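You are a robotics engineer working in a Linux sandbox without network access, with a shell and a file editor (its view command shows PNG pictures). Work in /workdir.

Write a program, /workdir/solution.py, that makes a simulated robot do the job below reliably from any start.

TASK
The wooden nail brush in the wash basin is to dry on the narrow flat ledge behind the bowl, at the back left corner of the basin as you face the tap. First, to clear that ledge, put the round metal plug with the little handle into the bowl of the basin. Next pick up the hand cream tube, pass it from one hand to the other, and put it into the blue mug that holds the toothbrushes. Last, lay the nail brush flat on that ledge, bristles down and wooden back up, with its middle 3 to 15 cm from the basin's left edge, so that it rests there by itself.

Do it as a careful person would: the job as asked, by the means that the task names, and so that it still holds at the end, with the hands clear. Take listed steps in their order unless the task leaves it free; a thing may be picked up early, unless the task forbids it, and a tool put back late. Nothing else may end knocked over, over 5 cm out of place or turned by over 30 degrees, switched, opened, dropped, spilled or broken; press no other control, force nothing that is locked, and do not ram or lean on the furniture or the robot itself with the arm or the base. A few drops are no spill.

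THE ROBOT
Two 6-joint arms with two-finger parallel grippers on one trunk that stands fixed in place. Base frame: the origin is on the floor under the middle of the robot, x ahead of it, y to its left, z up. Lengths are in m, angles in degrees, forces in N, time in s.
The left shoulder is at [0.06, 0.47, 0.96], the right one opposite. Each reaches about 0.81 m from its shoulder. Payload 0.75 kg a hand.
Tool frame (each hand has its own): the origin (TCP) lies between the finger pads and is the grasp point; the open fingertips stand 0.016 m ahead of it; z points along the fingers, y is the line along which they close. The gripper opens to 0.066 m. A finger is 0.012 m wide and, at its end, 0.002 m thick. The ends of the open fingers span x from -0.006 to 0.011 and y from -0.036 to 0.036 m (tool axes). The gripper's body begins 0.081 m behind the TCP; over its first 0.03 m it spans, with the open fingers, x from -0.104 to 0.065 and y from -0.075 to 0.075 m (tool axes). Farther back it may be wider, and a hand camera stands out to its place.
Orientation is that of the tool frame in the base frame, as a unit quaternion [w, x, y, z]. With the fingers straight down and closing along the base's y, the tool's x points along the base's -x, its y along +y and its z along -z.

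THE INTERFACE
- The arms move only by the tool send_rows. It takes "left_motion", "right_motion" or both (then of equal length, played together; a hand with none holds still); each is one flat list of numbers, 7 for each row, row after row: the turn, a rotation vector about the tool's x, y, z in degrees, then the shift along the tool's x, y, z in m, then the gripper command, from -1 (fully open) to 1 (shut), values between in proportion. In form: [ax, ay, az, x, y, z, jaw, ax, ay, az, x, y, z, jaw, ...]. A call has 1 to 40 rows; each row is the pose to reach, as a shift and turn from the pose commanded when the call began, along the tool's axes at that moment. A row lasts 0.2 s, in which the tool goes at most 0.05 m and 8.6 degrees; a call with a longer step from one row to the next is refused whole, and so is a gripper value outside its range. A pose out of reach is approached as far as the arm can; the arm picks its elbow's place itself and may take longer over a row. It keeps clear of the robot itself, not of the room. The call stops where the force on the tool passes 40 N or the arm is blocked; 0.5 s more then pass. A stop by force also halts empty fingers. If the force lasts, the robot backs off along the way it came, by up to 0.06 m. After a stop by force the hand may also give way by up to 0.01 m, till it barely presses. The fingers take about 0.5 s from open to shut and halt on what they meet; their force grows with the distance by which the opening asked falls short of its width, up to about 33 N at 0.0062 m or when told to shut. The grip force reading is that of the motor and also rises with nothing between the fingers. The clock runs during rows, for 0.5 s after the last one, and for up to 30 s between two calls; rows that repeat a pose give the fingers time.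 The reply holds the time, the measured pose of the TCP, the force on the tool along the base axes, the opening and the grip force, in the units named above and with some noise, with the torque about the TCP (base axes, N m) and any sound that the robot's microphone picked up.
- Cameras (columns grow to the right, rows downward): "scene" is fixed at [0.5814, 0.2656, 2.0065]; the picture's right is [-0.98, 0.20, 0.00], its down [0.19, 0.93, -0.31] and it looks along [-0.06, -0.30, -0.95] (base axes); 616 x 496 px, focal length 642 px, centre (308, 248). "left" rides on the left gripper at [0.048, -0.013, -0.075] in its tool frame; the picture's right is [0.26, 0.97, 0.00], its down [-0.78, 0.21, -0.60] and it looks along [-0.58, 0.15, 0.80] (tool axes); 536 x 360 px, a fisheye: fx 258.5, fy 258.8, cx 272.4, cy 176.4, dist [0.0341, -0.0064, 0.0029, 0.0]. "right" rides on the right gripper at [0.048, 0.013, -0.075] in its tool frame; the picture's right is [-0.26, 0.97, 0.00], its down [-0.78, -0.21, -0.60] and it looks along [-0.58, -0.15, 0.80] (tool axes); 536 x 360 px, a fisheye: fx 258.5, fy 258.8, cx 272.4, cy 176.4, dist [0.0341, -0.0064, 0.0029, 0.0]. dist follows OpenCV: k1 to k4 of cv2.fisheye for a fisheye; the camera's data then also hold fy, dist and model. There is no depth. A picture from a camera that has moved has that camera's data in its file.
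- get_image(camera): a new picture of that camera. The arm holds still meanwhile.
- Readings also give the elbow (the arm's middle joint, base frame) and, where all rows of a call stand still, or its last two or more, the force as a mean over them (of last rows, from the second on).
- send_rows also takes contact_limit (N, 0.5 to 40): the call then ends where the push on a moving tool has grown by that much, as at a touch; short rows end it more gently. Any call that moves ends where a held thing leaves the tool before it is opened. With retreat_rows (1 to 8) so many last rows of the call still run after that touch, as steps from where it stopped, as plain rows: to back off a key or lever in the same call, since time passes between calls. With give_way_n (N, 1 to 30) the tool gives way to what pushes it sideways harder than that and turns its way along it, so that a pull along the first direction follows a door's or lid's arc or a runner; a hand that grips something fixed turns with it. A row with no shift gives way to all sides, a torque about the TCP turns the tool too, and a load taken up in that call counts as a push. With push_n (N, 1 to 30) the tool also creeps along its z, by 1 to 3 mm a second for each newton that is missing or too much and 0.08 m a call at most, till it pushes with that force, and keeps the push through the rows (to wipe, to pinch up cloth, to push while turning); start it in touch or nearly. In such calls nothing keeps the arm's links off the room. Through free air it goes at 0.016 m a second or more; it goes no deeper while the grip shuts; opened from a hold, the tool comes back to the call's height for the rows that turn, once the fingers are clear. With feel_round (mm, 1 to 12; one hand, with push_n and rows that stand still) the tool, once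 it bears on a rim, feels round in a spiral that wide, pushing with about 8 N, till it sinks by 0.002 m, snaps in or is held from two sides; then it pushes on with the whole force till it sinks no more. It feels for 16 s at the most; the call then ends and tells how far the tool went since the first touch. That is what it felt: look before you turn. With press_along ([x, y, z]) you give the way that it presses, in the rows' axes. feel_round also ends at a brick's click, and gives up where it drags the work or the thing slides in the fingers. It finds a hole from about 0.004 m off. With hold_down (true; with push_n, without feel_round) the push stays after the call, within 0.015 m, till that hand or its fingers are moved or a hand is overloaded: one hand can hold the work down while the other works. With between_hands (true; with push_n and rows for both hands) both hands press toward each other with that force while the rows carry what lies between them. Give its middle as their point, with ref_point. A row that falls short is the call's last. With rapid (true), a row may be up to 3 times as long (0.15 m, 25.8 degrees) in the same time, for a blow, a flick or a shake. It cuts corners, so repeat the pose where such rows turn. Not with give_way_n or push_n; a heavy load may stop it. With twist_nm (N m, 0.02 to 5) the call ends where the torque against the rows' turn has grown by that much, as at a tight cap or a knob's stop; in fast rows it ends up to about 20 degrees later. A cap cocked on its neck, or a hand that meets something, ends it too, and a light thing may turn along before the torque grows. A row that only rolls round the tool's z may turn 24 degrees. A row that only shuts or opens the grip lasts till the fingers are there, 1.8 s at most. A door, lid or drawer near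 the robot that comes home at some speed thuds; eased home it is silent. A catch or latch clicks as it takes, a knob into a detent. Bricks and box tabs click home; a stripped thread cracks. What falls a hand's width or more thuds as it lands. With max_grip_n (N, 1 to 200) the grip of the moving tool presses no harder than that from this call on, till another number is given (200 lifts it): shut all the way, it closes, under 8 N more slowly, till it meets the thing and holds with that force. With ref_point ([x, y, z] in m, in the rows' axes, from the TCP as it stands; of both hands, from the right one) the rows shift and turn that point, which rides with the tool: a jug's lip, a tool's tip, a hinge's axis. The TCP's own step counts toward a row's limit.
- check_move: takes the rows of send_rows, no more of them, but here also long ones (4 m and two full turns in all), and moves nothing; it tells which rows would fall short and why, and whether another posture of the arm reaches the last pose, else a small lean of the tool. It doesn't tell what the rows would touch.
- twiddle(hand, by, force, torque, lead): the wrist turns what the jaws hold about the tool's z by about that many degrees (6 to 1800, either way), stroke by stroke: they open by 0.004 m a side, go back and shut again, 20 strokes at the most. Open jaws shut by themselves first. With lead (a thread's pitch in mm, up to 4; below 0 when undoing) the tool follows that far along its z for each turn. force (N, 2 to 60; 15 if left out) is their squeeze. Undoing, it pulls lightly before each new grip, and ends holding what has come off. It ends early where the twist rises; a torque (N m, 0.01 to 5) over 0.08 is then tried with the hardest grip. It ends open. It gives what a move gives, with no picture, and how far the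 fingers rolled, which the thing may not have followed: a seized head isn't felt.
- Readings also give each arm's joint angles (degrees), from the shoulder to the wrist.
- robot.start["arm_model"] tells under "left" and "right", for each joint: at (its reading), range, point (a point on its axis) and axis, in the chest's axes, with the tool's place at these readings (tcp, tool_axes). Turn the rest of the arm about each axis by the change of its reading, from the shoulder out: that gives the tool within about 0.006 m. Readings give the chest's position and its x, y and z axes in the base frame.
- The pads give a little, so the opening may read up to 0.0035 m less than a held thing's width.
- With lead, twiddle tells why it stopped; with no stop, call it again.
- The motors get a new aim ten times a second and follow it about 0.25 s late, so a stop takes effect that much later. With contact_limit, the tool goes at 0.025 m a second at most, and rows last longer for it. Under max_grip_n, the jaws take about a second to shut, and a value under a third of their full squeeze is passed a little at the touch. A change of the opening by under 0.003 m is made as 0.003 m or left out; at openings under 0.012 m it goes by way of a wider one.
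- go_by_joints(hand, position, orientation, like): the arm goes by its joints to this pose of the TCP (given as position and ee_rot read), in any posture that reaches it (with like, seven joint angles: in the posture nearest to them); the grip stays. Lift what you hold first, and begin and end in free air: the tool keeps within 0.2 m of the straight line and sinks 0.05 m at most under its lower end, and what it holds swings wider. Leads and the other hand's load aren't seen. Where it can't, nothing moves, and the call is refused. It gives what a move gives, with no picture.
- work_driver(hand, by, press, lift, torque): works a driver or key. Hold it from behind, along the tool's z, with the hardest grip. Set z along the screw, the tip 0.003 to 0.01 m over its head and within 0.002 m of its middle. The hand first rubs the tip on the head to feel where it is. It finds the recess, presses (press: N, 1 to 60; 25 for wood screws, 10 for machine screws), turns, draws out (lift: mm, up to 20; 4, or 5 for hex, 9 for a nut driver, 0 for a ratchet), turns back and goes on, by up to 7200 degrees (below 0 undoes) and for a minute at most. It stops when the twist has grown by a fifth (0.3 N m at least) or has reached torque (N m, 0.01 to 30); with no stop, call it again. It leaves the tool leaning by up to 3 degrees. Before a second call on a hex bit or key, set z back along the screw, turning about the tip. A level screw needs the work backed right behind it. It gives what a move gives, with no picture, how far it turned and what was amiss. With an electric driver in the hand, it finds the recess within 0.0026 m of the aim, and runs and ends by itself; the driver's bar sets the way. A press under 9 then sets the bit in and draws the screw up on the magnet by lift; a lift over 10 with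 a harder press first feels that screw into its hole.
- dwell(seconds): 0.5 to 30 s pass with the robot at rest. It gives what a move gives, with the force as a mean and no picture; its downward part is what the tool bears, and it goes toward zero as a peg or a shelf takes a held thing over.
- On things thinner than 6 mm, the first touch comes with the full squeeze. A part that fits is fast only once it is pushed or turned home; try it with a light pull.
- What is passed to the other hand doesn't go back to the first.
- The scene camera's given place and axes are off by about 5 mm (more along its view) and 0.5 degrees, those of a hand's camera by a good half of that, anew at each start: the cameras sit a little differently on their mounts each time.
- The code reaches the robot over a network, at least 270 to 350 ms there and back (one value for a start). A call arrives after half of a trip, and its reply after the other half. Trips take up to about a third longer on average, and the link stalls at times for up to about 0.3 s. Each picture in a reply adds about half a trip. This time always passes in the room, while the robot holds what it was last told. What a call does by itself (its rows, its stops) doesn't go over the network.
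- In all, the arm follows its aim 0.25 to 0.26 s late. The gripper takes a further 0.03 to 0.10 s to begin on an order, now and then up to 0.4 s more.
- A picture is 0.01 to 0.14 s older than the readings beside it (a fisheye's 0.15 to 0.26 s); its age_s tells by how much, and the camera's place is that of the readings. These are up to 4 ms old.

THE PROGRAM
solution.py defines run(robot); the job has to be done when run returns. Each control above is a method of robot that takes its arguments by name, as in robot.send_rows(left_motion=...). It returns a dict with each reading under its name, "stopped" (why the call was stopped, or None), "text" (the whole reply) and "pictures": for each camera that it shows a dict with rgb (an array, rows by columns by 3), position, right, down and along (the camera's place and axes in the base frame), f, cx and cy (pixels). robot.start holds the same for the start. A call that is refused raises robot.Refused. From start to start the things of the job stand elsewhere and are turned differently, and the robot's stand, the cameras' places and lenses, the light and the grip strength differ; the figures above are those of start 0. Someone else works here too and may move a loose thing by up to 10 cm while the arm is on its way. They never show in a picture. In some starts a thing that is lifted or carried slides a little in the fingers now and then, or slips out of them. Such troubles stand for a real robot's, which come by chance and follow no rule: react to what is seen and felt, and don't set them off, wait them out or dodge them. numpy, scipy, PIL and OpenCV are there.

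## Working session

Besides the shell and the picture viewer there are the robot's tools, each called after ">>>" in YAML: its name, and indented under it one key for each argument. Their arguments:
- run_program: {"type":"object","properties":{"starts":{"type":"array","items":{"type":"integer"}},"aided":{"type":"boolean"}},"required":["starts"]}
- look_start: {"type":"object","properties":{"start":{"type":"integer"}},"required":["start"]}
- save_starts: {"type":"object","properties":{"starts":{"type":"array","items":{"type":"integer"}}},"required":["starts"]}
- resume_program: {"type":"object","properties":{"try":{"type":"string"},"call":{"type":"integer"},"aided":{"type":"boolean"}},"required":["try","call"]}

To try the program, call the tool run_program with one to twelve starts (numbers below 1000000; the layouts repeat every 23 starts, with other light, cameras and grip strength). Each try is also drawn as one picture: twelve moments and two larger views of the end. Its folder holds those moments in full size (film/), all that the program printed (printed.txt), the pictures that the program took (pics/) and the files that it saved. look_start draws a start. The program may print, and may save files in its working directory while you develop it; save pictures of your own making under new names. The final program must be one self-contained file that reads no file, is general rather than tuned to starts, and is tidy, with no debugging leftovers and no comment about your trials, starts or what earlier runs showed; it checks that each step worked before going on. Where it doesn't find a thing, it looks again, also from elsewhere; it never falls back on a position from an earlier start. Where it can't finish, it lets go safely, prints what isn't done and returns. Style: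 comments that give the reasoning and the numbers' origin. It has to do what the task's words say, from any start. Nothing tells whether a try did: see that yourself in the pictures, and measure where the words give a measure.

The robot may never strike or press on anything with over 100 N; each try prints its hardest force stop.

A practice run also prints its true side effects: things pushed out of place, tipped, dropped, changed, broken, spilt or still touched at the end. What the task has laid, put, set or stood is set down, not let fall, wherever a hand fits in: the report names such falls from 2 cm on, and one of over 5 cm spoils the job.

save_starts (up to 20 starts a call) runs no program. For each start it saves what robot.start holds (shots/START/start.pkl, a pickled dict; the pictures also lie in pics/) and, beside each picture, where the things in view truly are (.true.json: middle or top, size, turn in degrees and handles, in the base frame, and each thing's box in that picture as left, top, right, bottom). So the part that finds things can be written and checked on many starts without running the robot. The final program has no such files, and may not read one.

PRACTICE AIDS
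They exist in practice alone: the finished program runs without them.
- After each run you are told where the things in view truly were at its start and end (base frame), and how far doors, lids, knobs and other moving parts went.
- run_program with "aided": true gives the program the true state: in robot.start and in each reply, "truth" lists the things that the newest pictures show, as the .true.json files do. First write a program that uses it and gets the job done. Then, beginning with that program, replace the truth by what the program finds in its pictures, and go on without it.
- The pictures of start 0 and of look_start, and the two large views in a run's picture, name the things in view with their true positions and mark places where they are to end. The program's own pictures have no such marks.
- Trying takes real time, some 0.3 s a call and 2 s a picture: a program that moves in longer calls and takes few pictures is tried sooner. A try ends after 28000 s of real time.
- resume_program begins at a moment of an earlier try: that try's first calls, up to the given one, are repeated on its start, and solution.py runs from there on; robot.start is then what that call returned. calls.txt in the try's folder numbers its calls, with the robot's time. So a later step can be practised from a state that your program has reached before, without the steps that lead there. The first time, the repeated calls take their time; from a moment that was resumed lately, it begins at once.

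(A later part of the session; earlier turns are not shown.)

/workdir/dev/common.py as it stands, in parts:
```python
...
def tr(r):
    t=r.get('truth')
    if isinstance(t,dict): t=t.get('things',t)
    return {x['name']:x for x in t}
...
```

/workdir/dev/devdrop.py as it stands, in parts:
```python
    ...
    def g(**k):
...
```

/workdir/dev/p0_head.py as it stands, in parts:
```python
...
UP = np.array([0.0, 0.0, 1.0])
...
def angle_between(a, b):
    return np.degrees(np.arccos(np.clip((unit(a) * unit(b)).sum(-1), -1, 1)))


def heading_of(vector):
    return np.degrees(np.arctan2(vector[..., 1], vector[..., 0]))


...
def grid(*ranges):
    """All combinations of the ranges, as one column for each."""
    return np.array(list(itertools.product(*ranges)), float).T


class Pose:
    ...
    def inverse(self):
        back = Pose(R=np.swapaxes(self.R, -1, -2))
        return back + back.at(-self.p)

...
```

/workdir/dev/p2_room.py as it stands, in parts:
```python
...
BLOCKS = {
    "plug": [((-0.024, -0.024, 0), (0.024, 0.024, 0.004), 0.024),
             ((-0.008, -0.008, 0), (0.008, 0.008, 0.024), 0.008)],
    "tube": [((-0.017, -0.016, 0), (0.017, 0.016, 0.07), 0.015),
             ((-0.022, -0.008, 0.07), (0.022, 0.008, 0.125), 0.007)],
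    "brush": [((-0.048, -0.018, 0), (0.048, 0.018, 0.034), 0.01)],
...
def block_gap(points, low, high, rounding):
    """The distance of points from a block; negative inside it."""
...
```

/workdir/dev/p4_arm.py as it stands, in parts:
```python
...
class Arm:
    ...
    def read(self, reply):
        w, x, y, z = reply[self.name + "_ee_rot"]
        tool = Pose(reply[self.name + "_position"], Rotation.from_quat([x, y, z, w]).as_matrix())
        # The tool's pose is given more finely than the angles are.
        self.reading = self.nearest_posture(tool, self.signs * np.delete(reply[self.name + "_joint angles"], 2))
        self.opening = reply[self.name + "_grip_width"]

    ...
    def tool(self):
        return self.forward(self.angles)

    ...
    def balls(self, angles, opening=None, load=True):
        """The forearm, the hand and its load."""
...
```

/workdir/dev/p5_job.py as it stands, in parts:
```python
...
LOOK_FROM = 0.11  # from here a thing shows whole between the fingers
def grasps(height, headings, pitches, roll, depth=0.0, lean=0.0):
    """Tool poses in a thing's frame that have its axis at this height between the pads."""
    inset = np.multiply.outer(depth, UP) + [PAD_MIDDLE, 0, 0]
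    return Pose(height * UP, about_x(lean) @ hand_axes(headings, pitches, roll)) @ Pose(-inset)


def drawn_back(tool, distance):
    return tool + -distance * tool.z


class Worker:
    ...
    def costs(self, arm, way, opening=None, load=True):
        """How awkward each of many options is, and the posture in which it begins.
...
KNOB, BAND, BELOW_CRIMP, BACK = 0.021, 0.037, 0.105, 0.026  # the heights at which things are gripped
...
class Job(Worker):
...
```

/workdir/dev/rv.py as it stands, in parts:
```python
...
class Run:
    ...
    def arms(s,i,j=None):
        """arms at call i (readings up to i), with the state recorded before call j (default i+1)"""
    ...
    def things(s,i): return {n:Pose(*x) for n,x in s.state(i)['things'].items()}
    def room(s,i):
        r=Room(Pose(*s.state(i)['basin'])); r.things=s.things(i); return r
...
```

```bash
cd /workdir/dev; export OMP_NUM_THREADS=1 OPENBLAS_NUM_THREADS=1; python an.py 017; cat rv.py; cat lg.py; cat p3_things.py
```

```text
017_start3 13:l+p17 16:plug SLID(2,-6,-5) set_down 18:held plug err(1,-7,-4) 20:plug LOST at(415,-4,724) tilt7 move_plug/set_down/move 20-21:plug MOVED(1,0,-6) tilt0 let_go/grip 32:l+t29 34:tube SLID(1,-3,-6) pass_tube 45:r+t13 51:tube SLID(7,-2,-2) stow_tube 52:tube SLID(-0,-4,-6) stow_tube 57:held tube err(-5,-4,3) 58:tube SLID(-3,-2,-6) stow_tube 59:tube LOST at(688,-208,884) tilt12 move_tube/stow_tube/move 59-60:tube MOVED(-15,3,-4) tilt2 let_go/grip 60-61:tube MOVED(14,2,-1) tilt0 stow_tube/move 60-61:mug MOVED(6,-3,-1) tilt0 stow_tube/move 74:l+b35 77:brush SLID(3,2,8) set_down 80:brush LOST at(680,203,830) tilt3 move_brush/set_down/move
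017_start4 5-6:plug MOVED(25,-60,0) tilt0 close_in/move 42-43:tube MOVED(-1,-8,1) tilt0 close_in/move 44-45:tube MOVED(2,-7,0) tilt4 close_in/move 46:grasp plug err(6,1,-1) 47:l+p14 54:plug LOST at(449,-100,720) tilt1 move_plug/set_down/move 66:l+t28 87:l+b35 89-90:tube MOVED(-8,-46,0) tilt96 travel/swing 90:brush LOST at(549,40,724) tilt90 move_brush/set_down/travel/swing 104:grasp brush err(1,6,0) 105:l+b34 111:brush LOST at(428,-7,737) tilt136 move_brush/tip_brush/set_down/move 111-112:brush MOVED(3,2,-7) tilt143 let_go/grip 112-113:brush MOVED(9,11,-7) tilt180 set_down/move 150:grasp brush err(-11,-2,-2) 151:l+b36 153:held brush err(-10,1,-5) 159:brush fell(50,-17,-25) tilt154 159-160:tube MOVED(7,-10,0) tilt96 let_go/grip 159-160:brush MOVED(19,-36,-98) tilt77 let_go/grip
017_start5 15:grasp plug err(2,-8,0) 16:l+p13 18:held plug err(5,-6,-2) 19:plug LOST at(483,102,718) tilt0 move_plug/set_down/travel/swing 18-19:brush MOVED(-8,-13,0) tilt0 travel/swing 44:grasp tube err(0,-7,-1) 45:l+t28 47:tube SLID(-8,-7,-5) pass_tube 48:tube SLID(-2,11,-6) pass_tube 65:r+t14 69:held tube err(5,4,3) 73:tube LOST at(492,-54,718) tilt96 move_tube/stow_tube/travel/swing 72-73:brush MOVED(-3,7,0) tilt0 travel/swing 92:grasp brush err(5,1,-1) 93:l+b35 99:brush LOST at(669,152,830) tilt3 move_brush/set_down/move
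"""replay helper: views with the program's own camera corrections and state AFTER each picture"""
import time,glob,pickle,sys,os
from common import grid as sheet
for f in sorted(glob.glob('/workdir/dev/p[0-5]_*.py')): exec(compile(open(f).read(),f,'exec'))
np.set_printoptions(linewidth=220,suppress=True,precision=3)
class Run:
    def __init__(s,run):
        s.name=run; s.L=pickle.load(open(f'/workdir/runs/{run}/log.pkl','rb'))
    def state(s,i):
        return s.L[min(i,len(s.L)-1)][1]['state']
    def arms(s,i,j=None):
        """arms at call i (readings up to i), with the state recorded before call j (default i+1)"""
        st=s.state(i+1 if j is None else j)
        class R: start=next(r for t,r in s.L[:i+1][::-1] if 'left_position' in r)
        A={h:Arm(R,h) for h in('left','right')}
        for h,a in A.items():
            x=st['arms'][h]; a.misreading=x['mis']; a.load=x['load']; a.hold=x['hold'] and Pose(*x['hold']); a.mount=x['mount']
        A['left'].other,A['right'].other=A['right'],A['left']
        return A
    def things(s,i): return {n:Pose(*x) for n,x in s.state(i)['things'].items()}
    def room(s,i):
        r=Room(Pose(*s.state(i)['basin'])); r.things=s.things(i); return r
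    def view(s,i,cam=None):
        pics=s.L[i][1]['pictures']; cam=cam or list(pics)[0]; v=View(pics[cam]); v.cam=cam; v.tag=s.L[i][0].split('_run_code/')[-1]; v.i=i
        if cam=='scene': v.camera+=s.state(i+1)['scene']; return v
        a=s.arms(i)[cam]; ar=a.forward(a.reading); v.camera+=ar.R@a.mount; v.hide_fingers(ar,a.opening); v.camera=a.tool@ar.inverse()@v.camera; v.arm=a
        return v
    def pics(s,tag='',cam=None): return [i for i,(t,r) in enumerate(s.L) if i and r['pictures'] and tag in t and (cam is None or cam in r['pictures'])]
def dr(img,v,P,col,s=1):
    uv=(v.project(np.array(P,float))+0.5)*s-0.5
    for a,b in zip(uv[:-1],uv[1:]):
        if np.linalg.norm(a-b)<100*s and np.abs(a).max()<1e4: cv2.line(img,tuple((a*16).astype(int)),tuple((b*16).astype(int)),col,1,cv2.LINE_AA,4)
WIRE={'plug':[ring(.0045,.0235,.0235,.0235,24),ring(.0235,.008,.008,.008,12)],
 'tube':[ring(0,.0145,.0145,.0145,16),ring(.021,.0155,.0155,.0155,16),ring(.043,.017,.0145,.0145,16),np.array([[-.022,0,.123],[0,0,.123],[.022,0,.123]])],
 'brush':[ring(.03,.0475,.018,.011,32),ring(.016,.0475,.018,.011,32)],'mug':[ring(.104,.038,.038,.038,28),ring(0,.038,.038,.038,28)],'soap':[ring(.05,.021,.03,.02,20)]}
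def canvas(v,s=1): return cv2.resize((255*(v.rgb/255.)**0.8).astype(np.uint8),None,fx=s,fy=s,interpolation=cv2.INTER_CUBIC)
def wire(im,v,name,pose,col,s=1):
    for w in WIRE[name]: dr(im,v,pose(w),col,s)
def crop(im,v,point,half,s,size,text=''):
    c=(v.project(np.array(point,float)[None])[0]+.5)*s; h=half/v.pixel_size(point)*s
    M=np.array([[size/2/h,0,size/2-c[0]*size/2/h],[0,size/2/h,size/2-c[1]*size/2/h]]); o=cv2.warpAffine(im,M,(size,size),flags=cv2.INTER_CUBIC if h<size/2 else cv2.INTER_LINEAR)
    cv2.putText(o,text,(2,11),0,0.4,(255,255,0)); return o
def annotated(R,i,s=1,j=None):
    v=R.view(i); im=canvas(v,s)
    if j is None:
        j=i+1
        while j<len(R.L)-1 and R.L[j][1]['pictures']: j+=1
    for n,t in R.things(j).items(): wire(im,v,n,t,(0,255,0),s)
    for a in R.arms(i,j).values():
        if a.load: wire(im,v,a.load,a.tool@a.hold,(255,0,255),s)
    cv2.putText(im,f'{R.name}:{i} {v.tag[-45:]}',(3,12),0,0.42,(255,255,0)); return v,im
if __name__=='__main__':
    # rv.py out cols scale run:i,j,k ...
    ims=[]
    for a in sys.argv[4:]:
        run,idx=a.split(':'); R=Run(run)
        for i in idx.split(','):
            im=annotated(R,int(i),2)[1]; f=float(sys.argv[3])/2; ims.append(cv2.resize(im,(int(536*2*f),int(360*2*f)),interpolation=cv2.INTER_AREA))
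    sheet(ims,int(sys.argv[2]),sys.argv[1])
import sys,pickle,numpy as np
from common import tr
np.set_printoptions(suppress=True,linewidth=220,precision=3)
L=pickle.load(open(f'/workdir/runs/{sys.argv[1]}/log.pkl','rb')); a,b=int(sys.argv[2]),int(sys.argv[3]); N=sys.argv[4] if len(sys.argv)>4 else None
for i,(t,r) in list(enumerate(L))[a:b]:
    n,k=r.get('args',('start',{}))
    if n=='get_image':
        x=tr(r).get(N) if r.get('truth') else None
        print(i,'  img',k['camera'],t,*( (x['centre'],x['yaw'],x['tilt']) if x else ())); continue
    h=k.get('hand') or ('left' if 'left_motion' in k else 'right')
    q=np.delete(r[h+'_joint angles'],2).round().astype(int)
    print(i,r['time_s'],n[:4],h[0],len(k.get(h+'_motion',[]))//7,np.array(r[h+'_position']),q,'F',np.round(r[h+'_contact_force']).astype(int),'w',r[h+'_grip_width'],(r['stopped'] or '')[:150])


# ---------------------------------------------------------------- what things look like
# A look is a list of parts. For each of many poses, a part tells how much of it a picture bears
# out and how much of it should be in sight, both in units of about four pixels of outline.


def ring(z, half_x, half_y, rounding, count):
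    """Evenly spaced points round a level rectangle with rounded corners, the first being the last."""
    angles = np.radians(np.linspace(0, 90, 9) + np.arange(0, 360, 90)[:, None])
    corners = np.array([[1, 1], [-1, 1], [-1, -1], [1, -1]]) * [half_x - rounding, half_y - rounding]
    arcs = corners[:, None] + rounding * np.stack([np.cos(angles), np.sin(angles)], -1)
    points = np.vstack([[half_x, 0], *arcs, [half_x, 0]])
    way = np.r_[0, np.cumsum(length(np.diff(points, axis=0)))]
    x, y = (np.interp(np.linspace(0, way[-1], count + 1), way, column) for column in points.T)
    return np.c_[x, y, np.full(count + 1, z)]


def edge_evidence(view, poses, lines, shown, pixel, blur):
    """How well the picture's edges run along those strokes of some lines that are shown."""
    lines = [view.project(line) for line in lines]
    first, last = np.hstack([line[:, :-1] for line in lines]), np.hstack([line[:, 1:] for line in lines])
    middle, (right, down) = (first + last) / 2, np.moveaxis(unit(last - first), -1, 0)
    grain = view.read("grain", middle, blur) * np.hypot(1, blur / 1.2)  # blurring flattens a thin edge
    agreement = grain[..., 0] * (right ** 2 - down ** 2) + grain[..., 1] * 2 * right * down
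    # A pose must gain nothing merely by being nearer, and so longer in the picture.
    size = length(last - first) * shown / 4 * (view.pixel_size(poses.p) / pixel)[:, None]
    return (size * np.minimum(agreement, 1.3)).sum(-1), (size * view.read("open_view", middle)).sum(-1)


class Contour:
    """An edge that is always in sight."""

    def __init__(self, points):
        self.points = points

    def evidence(self, view, poses, pixel, blur):
        return edge_evidence(view, poses, [poses(self.points)], 1, pixel, blur)


class Drum:
    """The edges of a cylinder round the thing's axis: its two rims and its two flanks."""

    def __init__(self, radius, low, high):
        self.radius, self.low, self.high = radius, low, high
        self.rims = [ring(z, radius, radius, radius, 28) for z in (low, high)]
        self.flank = np.linspace([radius, 0, low], [radius, 0, high], 2 + int(4 * (high - low) / radius))

    def evidence(self, view, poses, pixel, blur):
        eye = poses.inverse().at(view.camera.p)
        # Of the farther rim only the near side shows, and only if it lies some pixels from the other.
        apart = np.clip((self.high - self.low) / pixel * length(unit(eye)[:, :2]) / 2 - 1, 0, 1)
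        near_side = apart[:, None] * (eye[:, :2] @ self.rims[0][1:, :2].T > self.radius ** 2)
        shown = [np.where(whole, 1, near_side) for whole in (eye[:, 2:] < self.low, eye[:, 2:] > self.high)]
        lines = [poses(rim) for rim in self.rims]
        grazing = np.degrees(np.arccos(np.minimum(self.radius / length(eye[:, :2]), 1)))
        for side in (-1, 1):
            lines.append((poses @ Pose(R=about_z(heading_of(eye) + side * grazing)))(self.flank))
            shown.append(np.ones((len(eye), len(self.flank) - 1)))
        return edge_evidence(view, poses, lines, np.hstack(shown), pixel, blur)


class Stripe:
    """A narrow coloured stripe across the thing's axis, which ends where the thing does."""

    def __init__(self, colour, z, half_length, width):
        self.colour, self.z, self.width = colour, z, width
        along = np.linspace(-1.3, 1.3, 40)
        self.points = np.c_[along * half_length, 0 * along, 0 * along + z]
        self.weights = np.where(np.abs(along) < 1, 1, -1) * 2 * half_length / 30

    def evidence(self, view, poses, pixel, blur):
        blur = np.hypot(blur, self.width / pixel / 4)  # so that its middle stands out
        pixels = view.project(poses(self.points))
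        votes = view.read(self.colour, pixels, blur) * np.hypot(1, 2 * blur * pixel / self.width)
        size = self.weights / pixel / 2
        return votes @ size, view.read("open_view", pixels) @ np.maximum(size, 0)


class Skin:
    """A surface of one colour, through sections (z, half x, half y, rounding) from the foot up.

    counts tells what a pixel counts that has the colour, and one that lacks it."""

    def __init__(self, colour, *sections, counts=(1, -1)):
        self.colour, self.sections, self.counts = colour, np.array(sections, float), counts

    @cache
    def bits(self, millimetres):
        """The middles of bits of the surface of about that size, and their areas as outward vectors."""
        spacing = millimetres / 1000
        count = 4 * int(1 + self.sections[:, 1:3].sum(1).max() / spacing)
        way = np.r_[0, np.cumsum(np.ceil(length(np.diff(self.sections[:, [0, 2]], axis=0)) / spacing))]
        rings = np.array([ring(*(np.interp(step, way, column) for column in self.sections.T), count)
                          for step in np.arange(way[-1] + 1)])
        a, b, c, d = rings[:-1, :-1], rings[:-1, 1:], rings[1:, 1:], rings[1:, :-1]
        return (a + b + c + d).reshape(-1, 3) / 4, np.cross(c - a, d - b).reshape(-1, 3) / 2

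    def evidence(self, view, poses, pixel, blur):
        points, areas = self.bits(max(round(2500 * blur * pixel), 4 if self.counts == WITHOUT else 2))
        eye = poses.inverse().at(view.camera.p)
        facing = np.maximum(eye @ areas.T - (points * areas).sum(-1), 0)
        distance = np.sqrt(np.square(eye).sum(-1)[:, None] - 2 * eye @ points.T + np.square(points).sum(-1))
        # The pixels that each bit covers, over the breadth of the whole in pixels.
        size = facing / distance ** 3 * view.focal[0] ** 2 * pixel / np.sqrt(length(areas).sum() / 4)
        pixels = view.project(poses(points))
        votes = view.read(self.colour, pixels, blur) @ self.counts
        return (size * votes).sum(-1), (size * view.read("open_view", pixels)).sum(-1) * max(self.counts[0], 0)


WITHOUT, PARTLY_HIDDEN = (-1, 0), (1, -0.3)

CRIMP = Stripe("greenish", 0.123, 0.022, 0.004)
BAND_SECTIONS = (0.021, 0.0155, 0.0155, 0.0155), (0.043, 0.017, 0.0145, 0.0145)
GREEN_BAND = Skin("green", *BAND_SECTIONS)
LOOKS = {
    # Its glossy outside mirrors the white basin; only its mouth is always dark.
    "mug": [Skin("navy", (0.103, 0.038, 0.038, 0.038), (0.103, 0, 0, 0)), Drum(0.038, 0, 0.104)],
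    # The liquid in the dispenser, under its white pump.
    "soap": [Skin("sky_blue", (0.005, 0.021, 0.03, 0.02), (0.05, 0.021, 0.03, 0.02), (0.05, 0, 0.01, 0),
                  counts=PARTLY_HIDDEN)],
    # Chrome has no colour of its own, so the plug shows by the edges of its disc and its knob.
    "plug": [Drum(0.0237, 0, 0.0045), Drum(0.008, 0.018, 0.0235)],
    # White, standing on its cap, with a green band above the cap and a green crimp.
    "tube": [GREEN_BAND,
             Skin("green", (0.047, 0.017, 0.014, 0.014), (0.115, 0.021, 0.002, 0.002), counts=WITHOUT),
             Drum(0.0145, 0, 0.018), CRIMP],
    # The wooden back, and the pale bristles under it.
    "brush": [Skin("wood", (0.014, 0.0455, 0.016, 0.009), (0.018, 0.0475, 0.018, 0.011),
                   (0.030, 0.0475, 0.018, 0.011), (0.034, 0.044, 0.015, 0.008), (0.034, 0.03, 0, 0)),
              Skin("wood", (0, 0.03, 0, 0), (0, 0.04, 0.012, 0.005), (0.009, 0.04, 0.012, 0.005), counts=WITHOUT)]}
BASIN_LOOK = [Contour(ring(-0.003, *BASIN_HALF, BASIN_CORNER, 240))]  # its edge is rounded off
# The hand that holds the tube by its crimp looks down along it, and so sees the glossy band pale.
PALE_BAND = Skin("pale_green", *BAND_SECTIONS, counts=(2, -1))
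TUBE_SLICES = np.array([ring(*section, 12) for section in (
    (0, 0.0145, 0.0145, 0.0145), *BAND_SECTIONS, (0.075, 0.02, 0.011, 0.011), (0.125, 0.022, 0.001, 0.001))])

ROUND = ("plug", "mug", "soap")  # their turn about the upright does not matter
# The height of a thing's mark, the middle of what shows it best.
MARKS = {"plug": 0.0045, "tube": 0.032, "brush": 0.024, "mug": 0.103, "soap": 0.03}
# The share of a look that is borne out lies above this for the thing, and below for anything else.
CONVINCING = {"plug": 0.42, "tube": 0.35, "brush": 0.45, "mug": 0.25, "soap": 0.15}


def fallen(name, height, tilt):
    return Pose(height * UP, about_x(tilt)) @ Pose(-MARKS[name] * UP)


# How a thing can lie, upright first: its pose over the point of the surface beneath its mark.
RESTS = {"plug": [Pose(), fallen("plug", 0.0185, 129)],  # on the edges of its disc and its knob
         "tube": [Pose(), fallen("tube", 0.0145, 98)],  # on its shoulder and its crimp
         "brush": [Pose(), fallen("brush", 0.018, 90), fallen("brush", 0.01, 180)],
         "mug": [Pose()], "soap": [Pose()]}


def evidence(look, views, poses, detail):
    """The evidence of all parts in all views, blurred to a size of detail."""
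    total = np.zeros((2, len(poses.p)))
    for view in views:
        pixel = view.pixel_size(poses.p.mean(0))
        for part in look:
            # The measures are good to half a millimetre, so finer pixels tell no more.
            for row, amount in zip(total, part.evidence(view, poses, pixel, max(detail / pixel, 0.5))):
                row += amount * min(pixel / 0.0005, 1)
    return total


def borne_out(look, views, pose):
    """The share of what should be in sight that the views bear out; little, if little is in sight."""
    shown, in_sight = evidence(look, views, pose[None], 0.0006)[:, 0]
    return shown / (in_sight + 6)


def fit(look, views, guess, shift, swing, height=0.0, axes=np.eye(3)):
    """The pose that suits the views best, if guess is good to about shift and swing along some axes.

    The swing is about the point of the thing's axis at that height."""
    def poses(rows):
        place = guess.at(height * UP) + (rows[:, :3] * shift) @ axes.T
        return Pose(place, turn((rows[:, 3:] * swing) @ axes.T) @ guess.R) @ Pose(-height * UP)

    best = np.zeros(6)
    for detail, width, rounds in ((0.002, 1, 8), (0.0006, 0.3, 10)):
        best = search(lambda rows: evidence(look, views, poses(rows), detail)[0] - np.square(rows).sum(-1) / 2,
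                      best, [width] * 6, rounds)[0]
    return poses(best[None])[0]


def lies_upright(thing):
    return angle_between(thing.z, UP) < 20


def refit(name, view, guess):
    """The pose of a thing that lies near guess, and how well the view bears it out."""
    upright = lies_upright(guess)
    lean = 1.5 if upright else 6  # what has fallen over may lie against the bowl's side
    spin = 0 if upright and name in ROUND else 15
    # The mug shows only from above, where its height would trade against its place.
    rise = 0 if name == "mug" else 0.004
    thing = fit(LOOKS[name], [view], guess, (0.008, 0.008, rise), (lean, lean, spin), MARKS[name])
    return thing, borne_out(LOOKS[name], [view], thing)


def locate(name, view, spots, decoys):
    """Search a view for a thing that lies on one of the spots, but at no decoy; None if it does not show."""
    look = LOOKS[name]
    best, best_share = None, CONVINCING[name]
    for rest in RESTS[name]:
        upright = lies_upright(rest)
        pixels = view.project(spots + rest.at(MARKS[name] * UP))[None]
        promise = view.read("open_view", pixels)[0]
        if view.fisheye is not None:
            promise *= length(spots - view.camera.p) < 0.6  # farther off, a thing is too few pixels
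        if isinstance(look[0], Skin):
            promise *= view.read(look[0].colour, pixels, 1.5)[0, :, 0]
            promise[np.argsort(-promise)[250:]] = 0
        near = spots[promise > 0.2]
        if not len(near):
            continue
        headings = range(0, 360, 15) if not upright else [0] if name in ROUND else range(0, 180, 15)
        rough = [Pose(near, about_z(heading)) @ rest for heading in headings]
        values = np.array([evidence(look, [view], poses, 0.003)[0] for poses in rough])
        for _ in range(4):
            row, column = np.unravel_index(np.argmax(values), values.shape)
            values[:, length(near - near[column]) < 0.015] = -np.inf
            thing, share = refit(name, view, rough[row][column])
            share -= 0 if upright else 0.1  # upright is the likelier
            if name == "plug":  # seen edge on, a disc would pass for any straight edge
                share *= min(abs(thing.z @ unit(view.camera.p - thing.p)) / 0.45, 1)
            if share > best_share and all(length(thing.at(MARKS[name] * UP) - place) > 0.02 for place in decoys):
                best, best_share = thing, share
    return best


def locate_basin(view):
    """Search the scene camera's view for a basin that stands before the robot."""
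    x, y = grid(np.arange(0.42, 0.61, 0.005), np.arange(-0.25, 0.3, 0.005))
    rough = [Pose(np.c_[x, y, 0 * x + RIM_HEIGHT], about_z(yaw)) for yaw in (-4, -2, 0, 2, 4)]
    values = np.array([evidence(BASIN_LOOK, [view], poses, 0.004)[0] for poses in rough])
    row, column = np.unravel_index(np.argmax(values), values.shape)
    basin = fit(BASIN_LOOK, [view], rough[row][column], (0.01, 0.01, 0), (0, 0, 1.5))
    if borne_out(BASIN_LOOK, [view], basin) < 0.45:
        raise Trouble("the basin does not show")
    return basin
```

```bash
cd /workdir/dev; export OMP_NUM_THREADS=1 OPENBLAS_NUM_THREADS=1; python lg.py 017_start4 3 50 plug | grep img | cut -c1-130; python rv.py /tmp/a.png 3 0.8 017_start4:5,7,11,13,39,41,43,45,46 2>&1 | tail -2
```

```text
3   img left survey [0.672, 0.186, 0.824] 132.0 0
5   img left move_plug/pick_up/take/close_in/watch [0.672, 0.186, 0.824] 132.0 0
7   img left move_plug/pick_up/take/close_in/watch [0.697, 0.126, 0.824] 131.0 0
10   img left move_plug/pick_up/take/close_in/watch [0.697, 0.126, 0.824] 131.0 0
14   img scene recover/seek/lookouts/overview [0.697, 0.126, 0.824] 131.0 0
17   img left recover/seek/lookouts [0.697, 0.126, 0.824] 131.0 0
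19   img left recover/seek/lookouts [0.697, 0.126, 0.824] 131.0 0
22   img right recover/seek/lookouts [0.697, 0.126, 0.824] 131.0 0
26   img right recover/seek/lookouts [0.697, 0.126, 0.824] 131.0 0
31   img left recover/seek/lookouts [0.697, 0.126, 0.824] 131.0 0
33   img left recover/seek/lookouts [0.697, 0.126, 0.824] 131.0 0
35   img scene recover/seek/lookouts/overview [0.697, 0.126, 0.824] 131.0 0
38   img left move_plug/pick_up/take/close_in/watch [0.697, 0.126, 0.824] 131.0 0
40   img left move_plug/pick_up/take/close_in/watch [0.697, 0.126, 0.824] 131.0 0
42   img left move_plug/pick_up/take/close_in/watch [0.697, 0.126, 0.824] 131.0 0
44   img left move_plug/pick_up/take/close_in/watch [0.697, 0.126, 0.824] 131.0 0
46   img left move_plug/pick_up/take/close_in/watch [0.697, 0.126, 0.824] 131.0 0
49   img left move_plug/pick_up/check_hold/check_hold [0.697, 0.126, 0.846] 131.0 0
                                           ~~~~~~~~~~^^^
IndexError: list index out of range
```

```bash
cd /workdir/dev; export OMP_NUM_THREADS=1 OPENBLAS_NUM_THREADS=1; python rv.py /tmp/a.png 3 0.8 017_start4:5,7,10,14,17,31,40,42,46 2>&1 | tail -2
```

```text
(no output)
```

View /tmp/a.png

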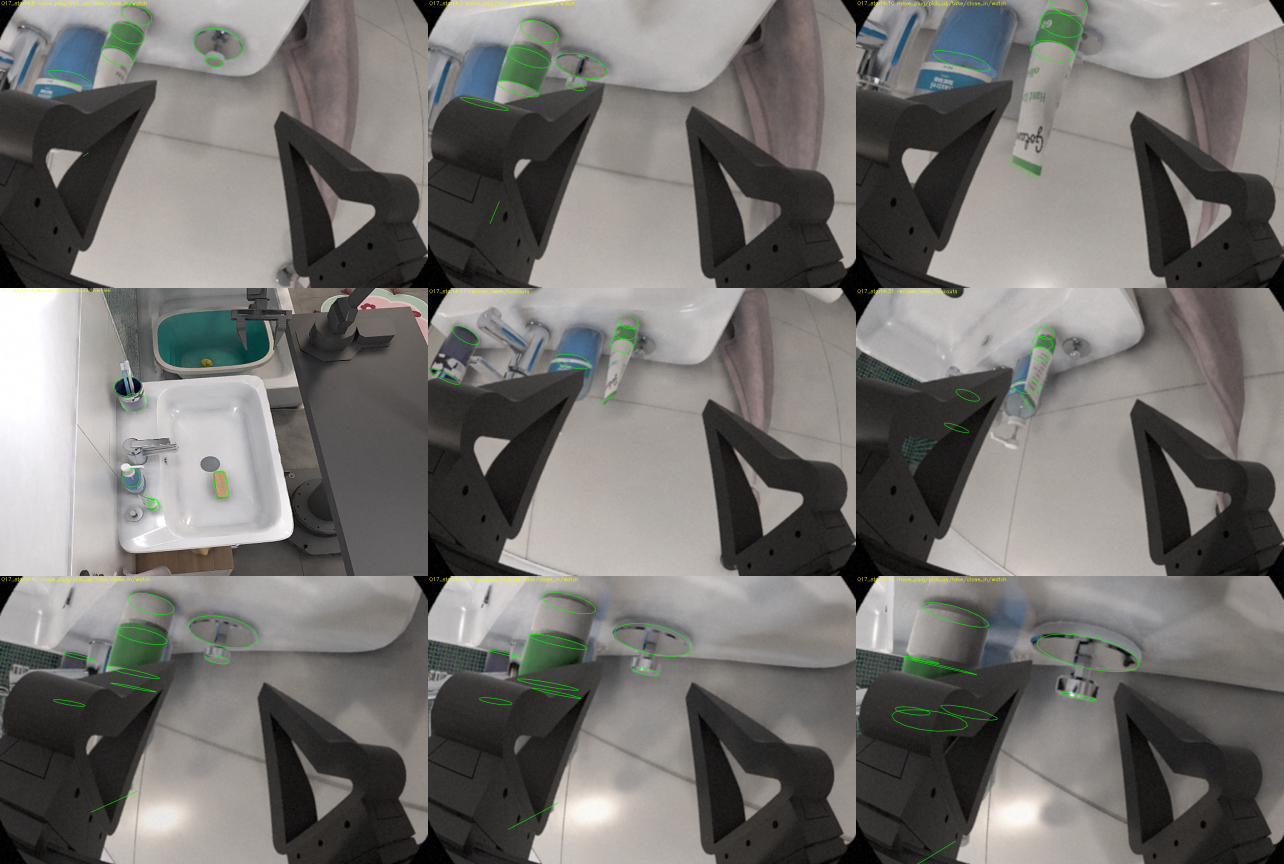

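```bash
cd /workdir/dev; export OMP_NUM_THREADS=1 OPENBLAS_NUM_THREADS=1; cat >> rv.py <<'E'
E
python - <<'E'
import re
s=open('rv.py').read()
if 'def job(' not in s:
    s=s.replace("    def pics(s,","""    def job(s,i):
        j=Job.__new__(Job); A=s.arms(i); j.left,j.right=A['left'],A['right']; j.room=s.room(i+1); j.passed=False; j.laid=set(); j.decoys=[]; return j
    def truth(s,i,name):
        from common import tr
        return next(tr(r)[name] for t,r in s.L[:i+1][::-1] if r.get('truth') and name in tr(r))
    def pics(s,""")
    open('rv.py','w').write(s)
E
cat > t35.py <<'E'
from rv import *
R=Run('017_start4')
for i in (38,40,42,44,46):
    j=R.job(i); a=j.left; print(i,{n:t.p for n,t in j.room.things.items() if n in('plug','tube')},R.truth(i,'cream tube')['centre'],a.tool.p,heading_of(a.tool.z).round(),angle_between(a.tool.z,-UP).round(),a.opening)
    b=a.balls(a.angles); t=j.room.things['tube']; loc=t.inverse()(b.places); g=np.min([block_gap(loc,*k) for k in BLOCKS['tube']],0)-b.radii; k=g.argmin(); print('   gap',g[k].round(4),k,loc[k])
j=R.job(36); heading,pitch=grid(np.arange(-180,180,6),np.arange(25,56,5)); tools=j.room.things['plug']@grasps(KNOB,heading,pitch,0,.004)
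for op in (.046,.034):
    c=j.costs(j.left,[drawn_back(tools,d) for d in (LOOK_FROM,.04,0)],op)[0]; print(op,[(round(heading_of(tools.z[k])),pitch[k],round(c[k],1)) for k in np.argsort(c)[:5]])
R=Run('017_start5')
for i in range(19,33):
    t=R.things(i+1).get('plug'); print(i,R.L[i][0][-50:],t and (t.p,angle_between(t.z,UP).round()))
E
python t35.py
```

```text
38 {'tube': array([0.651, 0.11 , 0.813]), 'plug': array([0.698, 0.131, 0.812])} [0.649, 0.108, 0.874] [0.637 0.194 0.894] -48.0 56.0 0.066
   gap 0.0415 6 [ 0.055 -0.033  0.068]
40 {'tube': array([0.649, 0.112, 0.814]), 'plug': array([0.695, 0.133, 0.813])} [0.649, 0.108, 0.874] [0.668 0.163 0.865] -47.0 56.0 0.046
   gap 0.0077 6 [ 0.004 -0.027  0.04 ]
42 {'tube': array([0.65 , 0.111, 0.811]), 'plug': array([0.699, 0.13 , 0.812])} [0.649, 0.108, 0.874] [0.68  0.151 0.852] -48.0 58.0 0.046
   gap 0.0017 7 [-0.002 -0.024  0.035]
44 {'tube': array([0.65 , 0.102, 0.811]), 'plug': array([0.706, 0.123, 0.811])} [0.648, 0.1, 0.875] [0.697 0.133 0.836] -48.0 60.0 0.046
   gap -0.0089 10 [ 0.021 -0.021  0.04 ]
46 {'tube': array([0.651, 0.099, 0.813]), 'plug': array([0.704, 0.127, 0.811])} [0.65, 0.093, 0.875] [0.703 0.125 0.837] -48.0 58.0 0.046
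   gap -0.0148 10 [ 0.013 -0.019  0.04 ]
0.046 [(-48, np.float64(55.0), np.float64(83.9)), (-48, np.float64(50.0), np.float64(96.6)), (0, np.float64(55.0), np.float64(106.5)), (-42, np.float64(55.0), np.float64(115.7)), (-6, np.float64(50.0), np.float64(122.8))]
0.034 [(-48, np.float64(55.0), np.float64(55.4)), (-48, np.float64(50.0), np.float64(65.7)), (-42, np.float64(55.0), np.float64(81.9)), (-42, np.float64(50.0), np.float64(93.5)), (-42, np.float64(45.0), np.float64(110.3))]
19 move_plug/set_down/travel/swing None
20 recover/draw_clear/park/travel_to/travel/swing None
21 recover/draw_clear/park/travel_to/travel/swing None
22 recover/seek/lookouts/overview (array([0.482, 0.1  , 0.706]), np.float64(0.0))
23 _plug/pick_up/take/close_in/travel_to/travel/swing (array([0.482, 0.1  , 0.706]), np.float64(0.0))
24 _plug/pick_up/take/close_in/travel_to/travel/swing (array([0.482, 0.1  , 0.706]), np.float64(0.0))
25 move_plug/pick_up/take/close_in/watch (array([0.491, 0.102, 0.702]), np.float64(1.0))
26 move_plug/pick_up/take/close_in/move (array([0.491, 0.102, 0.702]), np.float64(1.0))
27 move_plug/pick_up/take/close_in/watch (array([0.488, 0.1  , 0.706]), np.float64(3.0))
28 move_plug/pick_up/take/close_in/move (array([0.488, 0.1  , 0.706]), np.float64(3.0))
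29 move_plug/pick_up/take/close_in/watch (array([0.489, 0.102, 0.704]), np.float64(2.0))
30 move_plug/pick_up/take/close_in/move (array([0.489, 0.102, 0.704]), np.float64(2.0))
31 move_plug/pick_up/take/close_in/watch None
32 recover/draw_clear/move None
```

```bash
cd /workdir/dev; export OMP_NUM_THREADS=1 OPENBLAS_NUM_THREADS=1; python lg.py 017_start5 31 42 plug | cut -c1-150;  python lg.py 017_start4 90 161 'nail brush' | grep img | cut -c1-150; python rv.py /tmp/a.png 3 0.8 017_start5:25,29,31,35 017_start4:117,144,148,150,153 2>&1 | tail -2
```

```text
31   img left move_plug/pick_up/take/close_in/watch [0.483, 0.102, 0.718] -150.0 0
32 107.0 send l 13 [0.457 0.08  0.811] [ 57  54  59 -39  74 104] F [ 1  0 -9] w 0.0459 
33 115.9 send l 40 [0.444 0.337 0.976] [ 19   5 101   1  65   4] F [16 -6  2] w 0.0459 
34 121.8 send l 25 [0.355 0.423 1.029] [ -5 -26 126  25  60 -59] F [13  0  4] w 0.0459 
35   img scene recover/seek/lookouts/overview [0.481, 0.103, 0.718] -150.0 0
36 135.7 send l 40 [0.534 0.375 0.978] [ 22   9 105 -44  42  39] F [-13   6   1] w 0.0659 
37 141.9 send l 27 [0.58  0.137 0.922] [ 42  33  91 -93  30 107] F [-11  10   4] w 0.0659 
38   img left move_tube/take_tube/pick_up/take/close_in/watch [0.481, 0.103, 0.718] -150.0 0
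39 145.0 send l 7 [0.63  0.13  0.881] [ 40  46  75 -83  32  95] F [-13  12   4] w 0.0519 
40   img left move_tube/take_tube/pick_up/take/close_in/watch [0.481, 0.103, 0.718] -150.0 0
41 147.4 send l 3 [0.646 0.129 0.87 ] [ 39  50  68 -79  33  90] F [-15  13   5] w 0.0519 
92   img scene recover/seek/lookouts/overview [0.549, 0.04, 0.724] -96.0 90
94   img left move_brush/tip_brush/take_brush/pick_up/take/close_in/watch [0.549, 0.04, 0.724] -96.0 90
96   img left move_brush/tip_brush/take_brush/pick_up/take/close_in/watch [0.549, 0.04, 0.724] -96.0 90
98   img left move_brush/tip_brush/take_brush/pick_up/take/close_in/watch [0.549, 0.04, 0.724] -96.0 90
100   img left move_brush/tip_brush/take_brush/pick_up/take/close_in/watch [0.549, 0.04, 0.724] -96.0 90
102   img left move_brush/tip_brush/take_brush/pick_up/take/close_in/watch [0.549, 0.04, 0.724] -96.0 90
104   img left move_brush/tip_brush/take_brush/pick_up/take/close_in/watch [0.549, 0.04, 0.724] -96.0 90
107   img left move_brush/tip_brush/take_brush/pick_up/check_hold/check_hold [0.547, 0.041, 0.741] -97.0 76
109   img left move_brush/tip_brush/set_down/check_hold/check_hold [0.426, -0.007, 0.773] -47.0 132
115   img left move_brush/tip_brush [0.44, 0.006, 0.723] -39.0 180
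116   img scene move_brush/tip_brush/seek/lookouts/overview [0.44, 0.006, 0.723] -39.0 180
118   img left move_brush/tip_brush/seek/lookouts [0.44, 0.006, 0.723] -39.0 180
120   img left move_brush/tip_brush/seek/lookouts [0.44, 0.006, 0.723] -39.0 180
123   img right move_brush/tip_brush/seek/lookouts [0.44, 0.006, 0.723] -39.0 180
127   img left move_brush/tip_brush/take_brush/pick_up/take/close_in/watch [0.44, 0.006, 0.723] -39.0 180
130   img scene recover/seek/lookouts/overview [0.44, 0.006, 0.723] -39.0 180
133   img left recover/seek/lookouts [0.44, 0.006, 0.723] -39.0 180
135   img left recover/seek/lookouts [0.44, 0.006, 0.723] -39.0 180
138   img right recover/seek/lookouts [0.44, 0.006, 0.723] -39.0 180
142   img left move_brush/tip_brush/take_brush/pick_up/take/close_in/watch [0.44, 0.006, 0.723] -39.0 180
144   img left move_brush/tip_brush/take_brush/pick_up/take/close_in/watch [0.44, 0.006, 0.723] -39.0 180
146   img left move_brush/tip_brush/take_brush/pick_up/take/close_in/watch [0.44, 0.006, 0.723] -39.0 180
148   img left move_brush/tip_brush/take_brush/pick_up/take/close_in/watch [0.44, 0.006, 0.723] -39.0 180
150   img left move_brush/tip_brush/take_brush/pick_up/take/close_in/watch [0.44, 0.005, 0.723] -38.0 180
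153   img left move_brush/tip_brush/take_brush/pick_up/check_hold/check_hold [0.435, 0.0, 0.746] -35.0 179
                                           ~~~~~~~~~~^^^
IndexError: list index out of range
```

```bash
cd /workdir/dev; export OMP_NUM_THREADS=1 OPENBLAS_NUM_THREADS=1; python rv.py /tmp/a.png 3 0.8 017_start5:25,29,31 017_start4:115,116,120,127,146,150 2>&1 | tail -2
```

```text
(no output)
```

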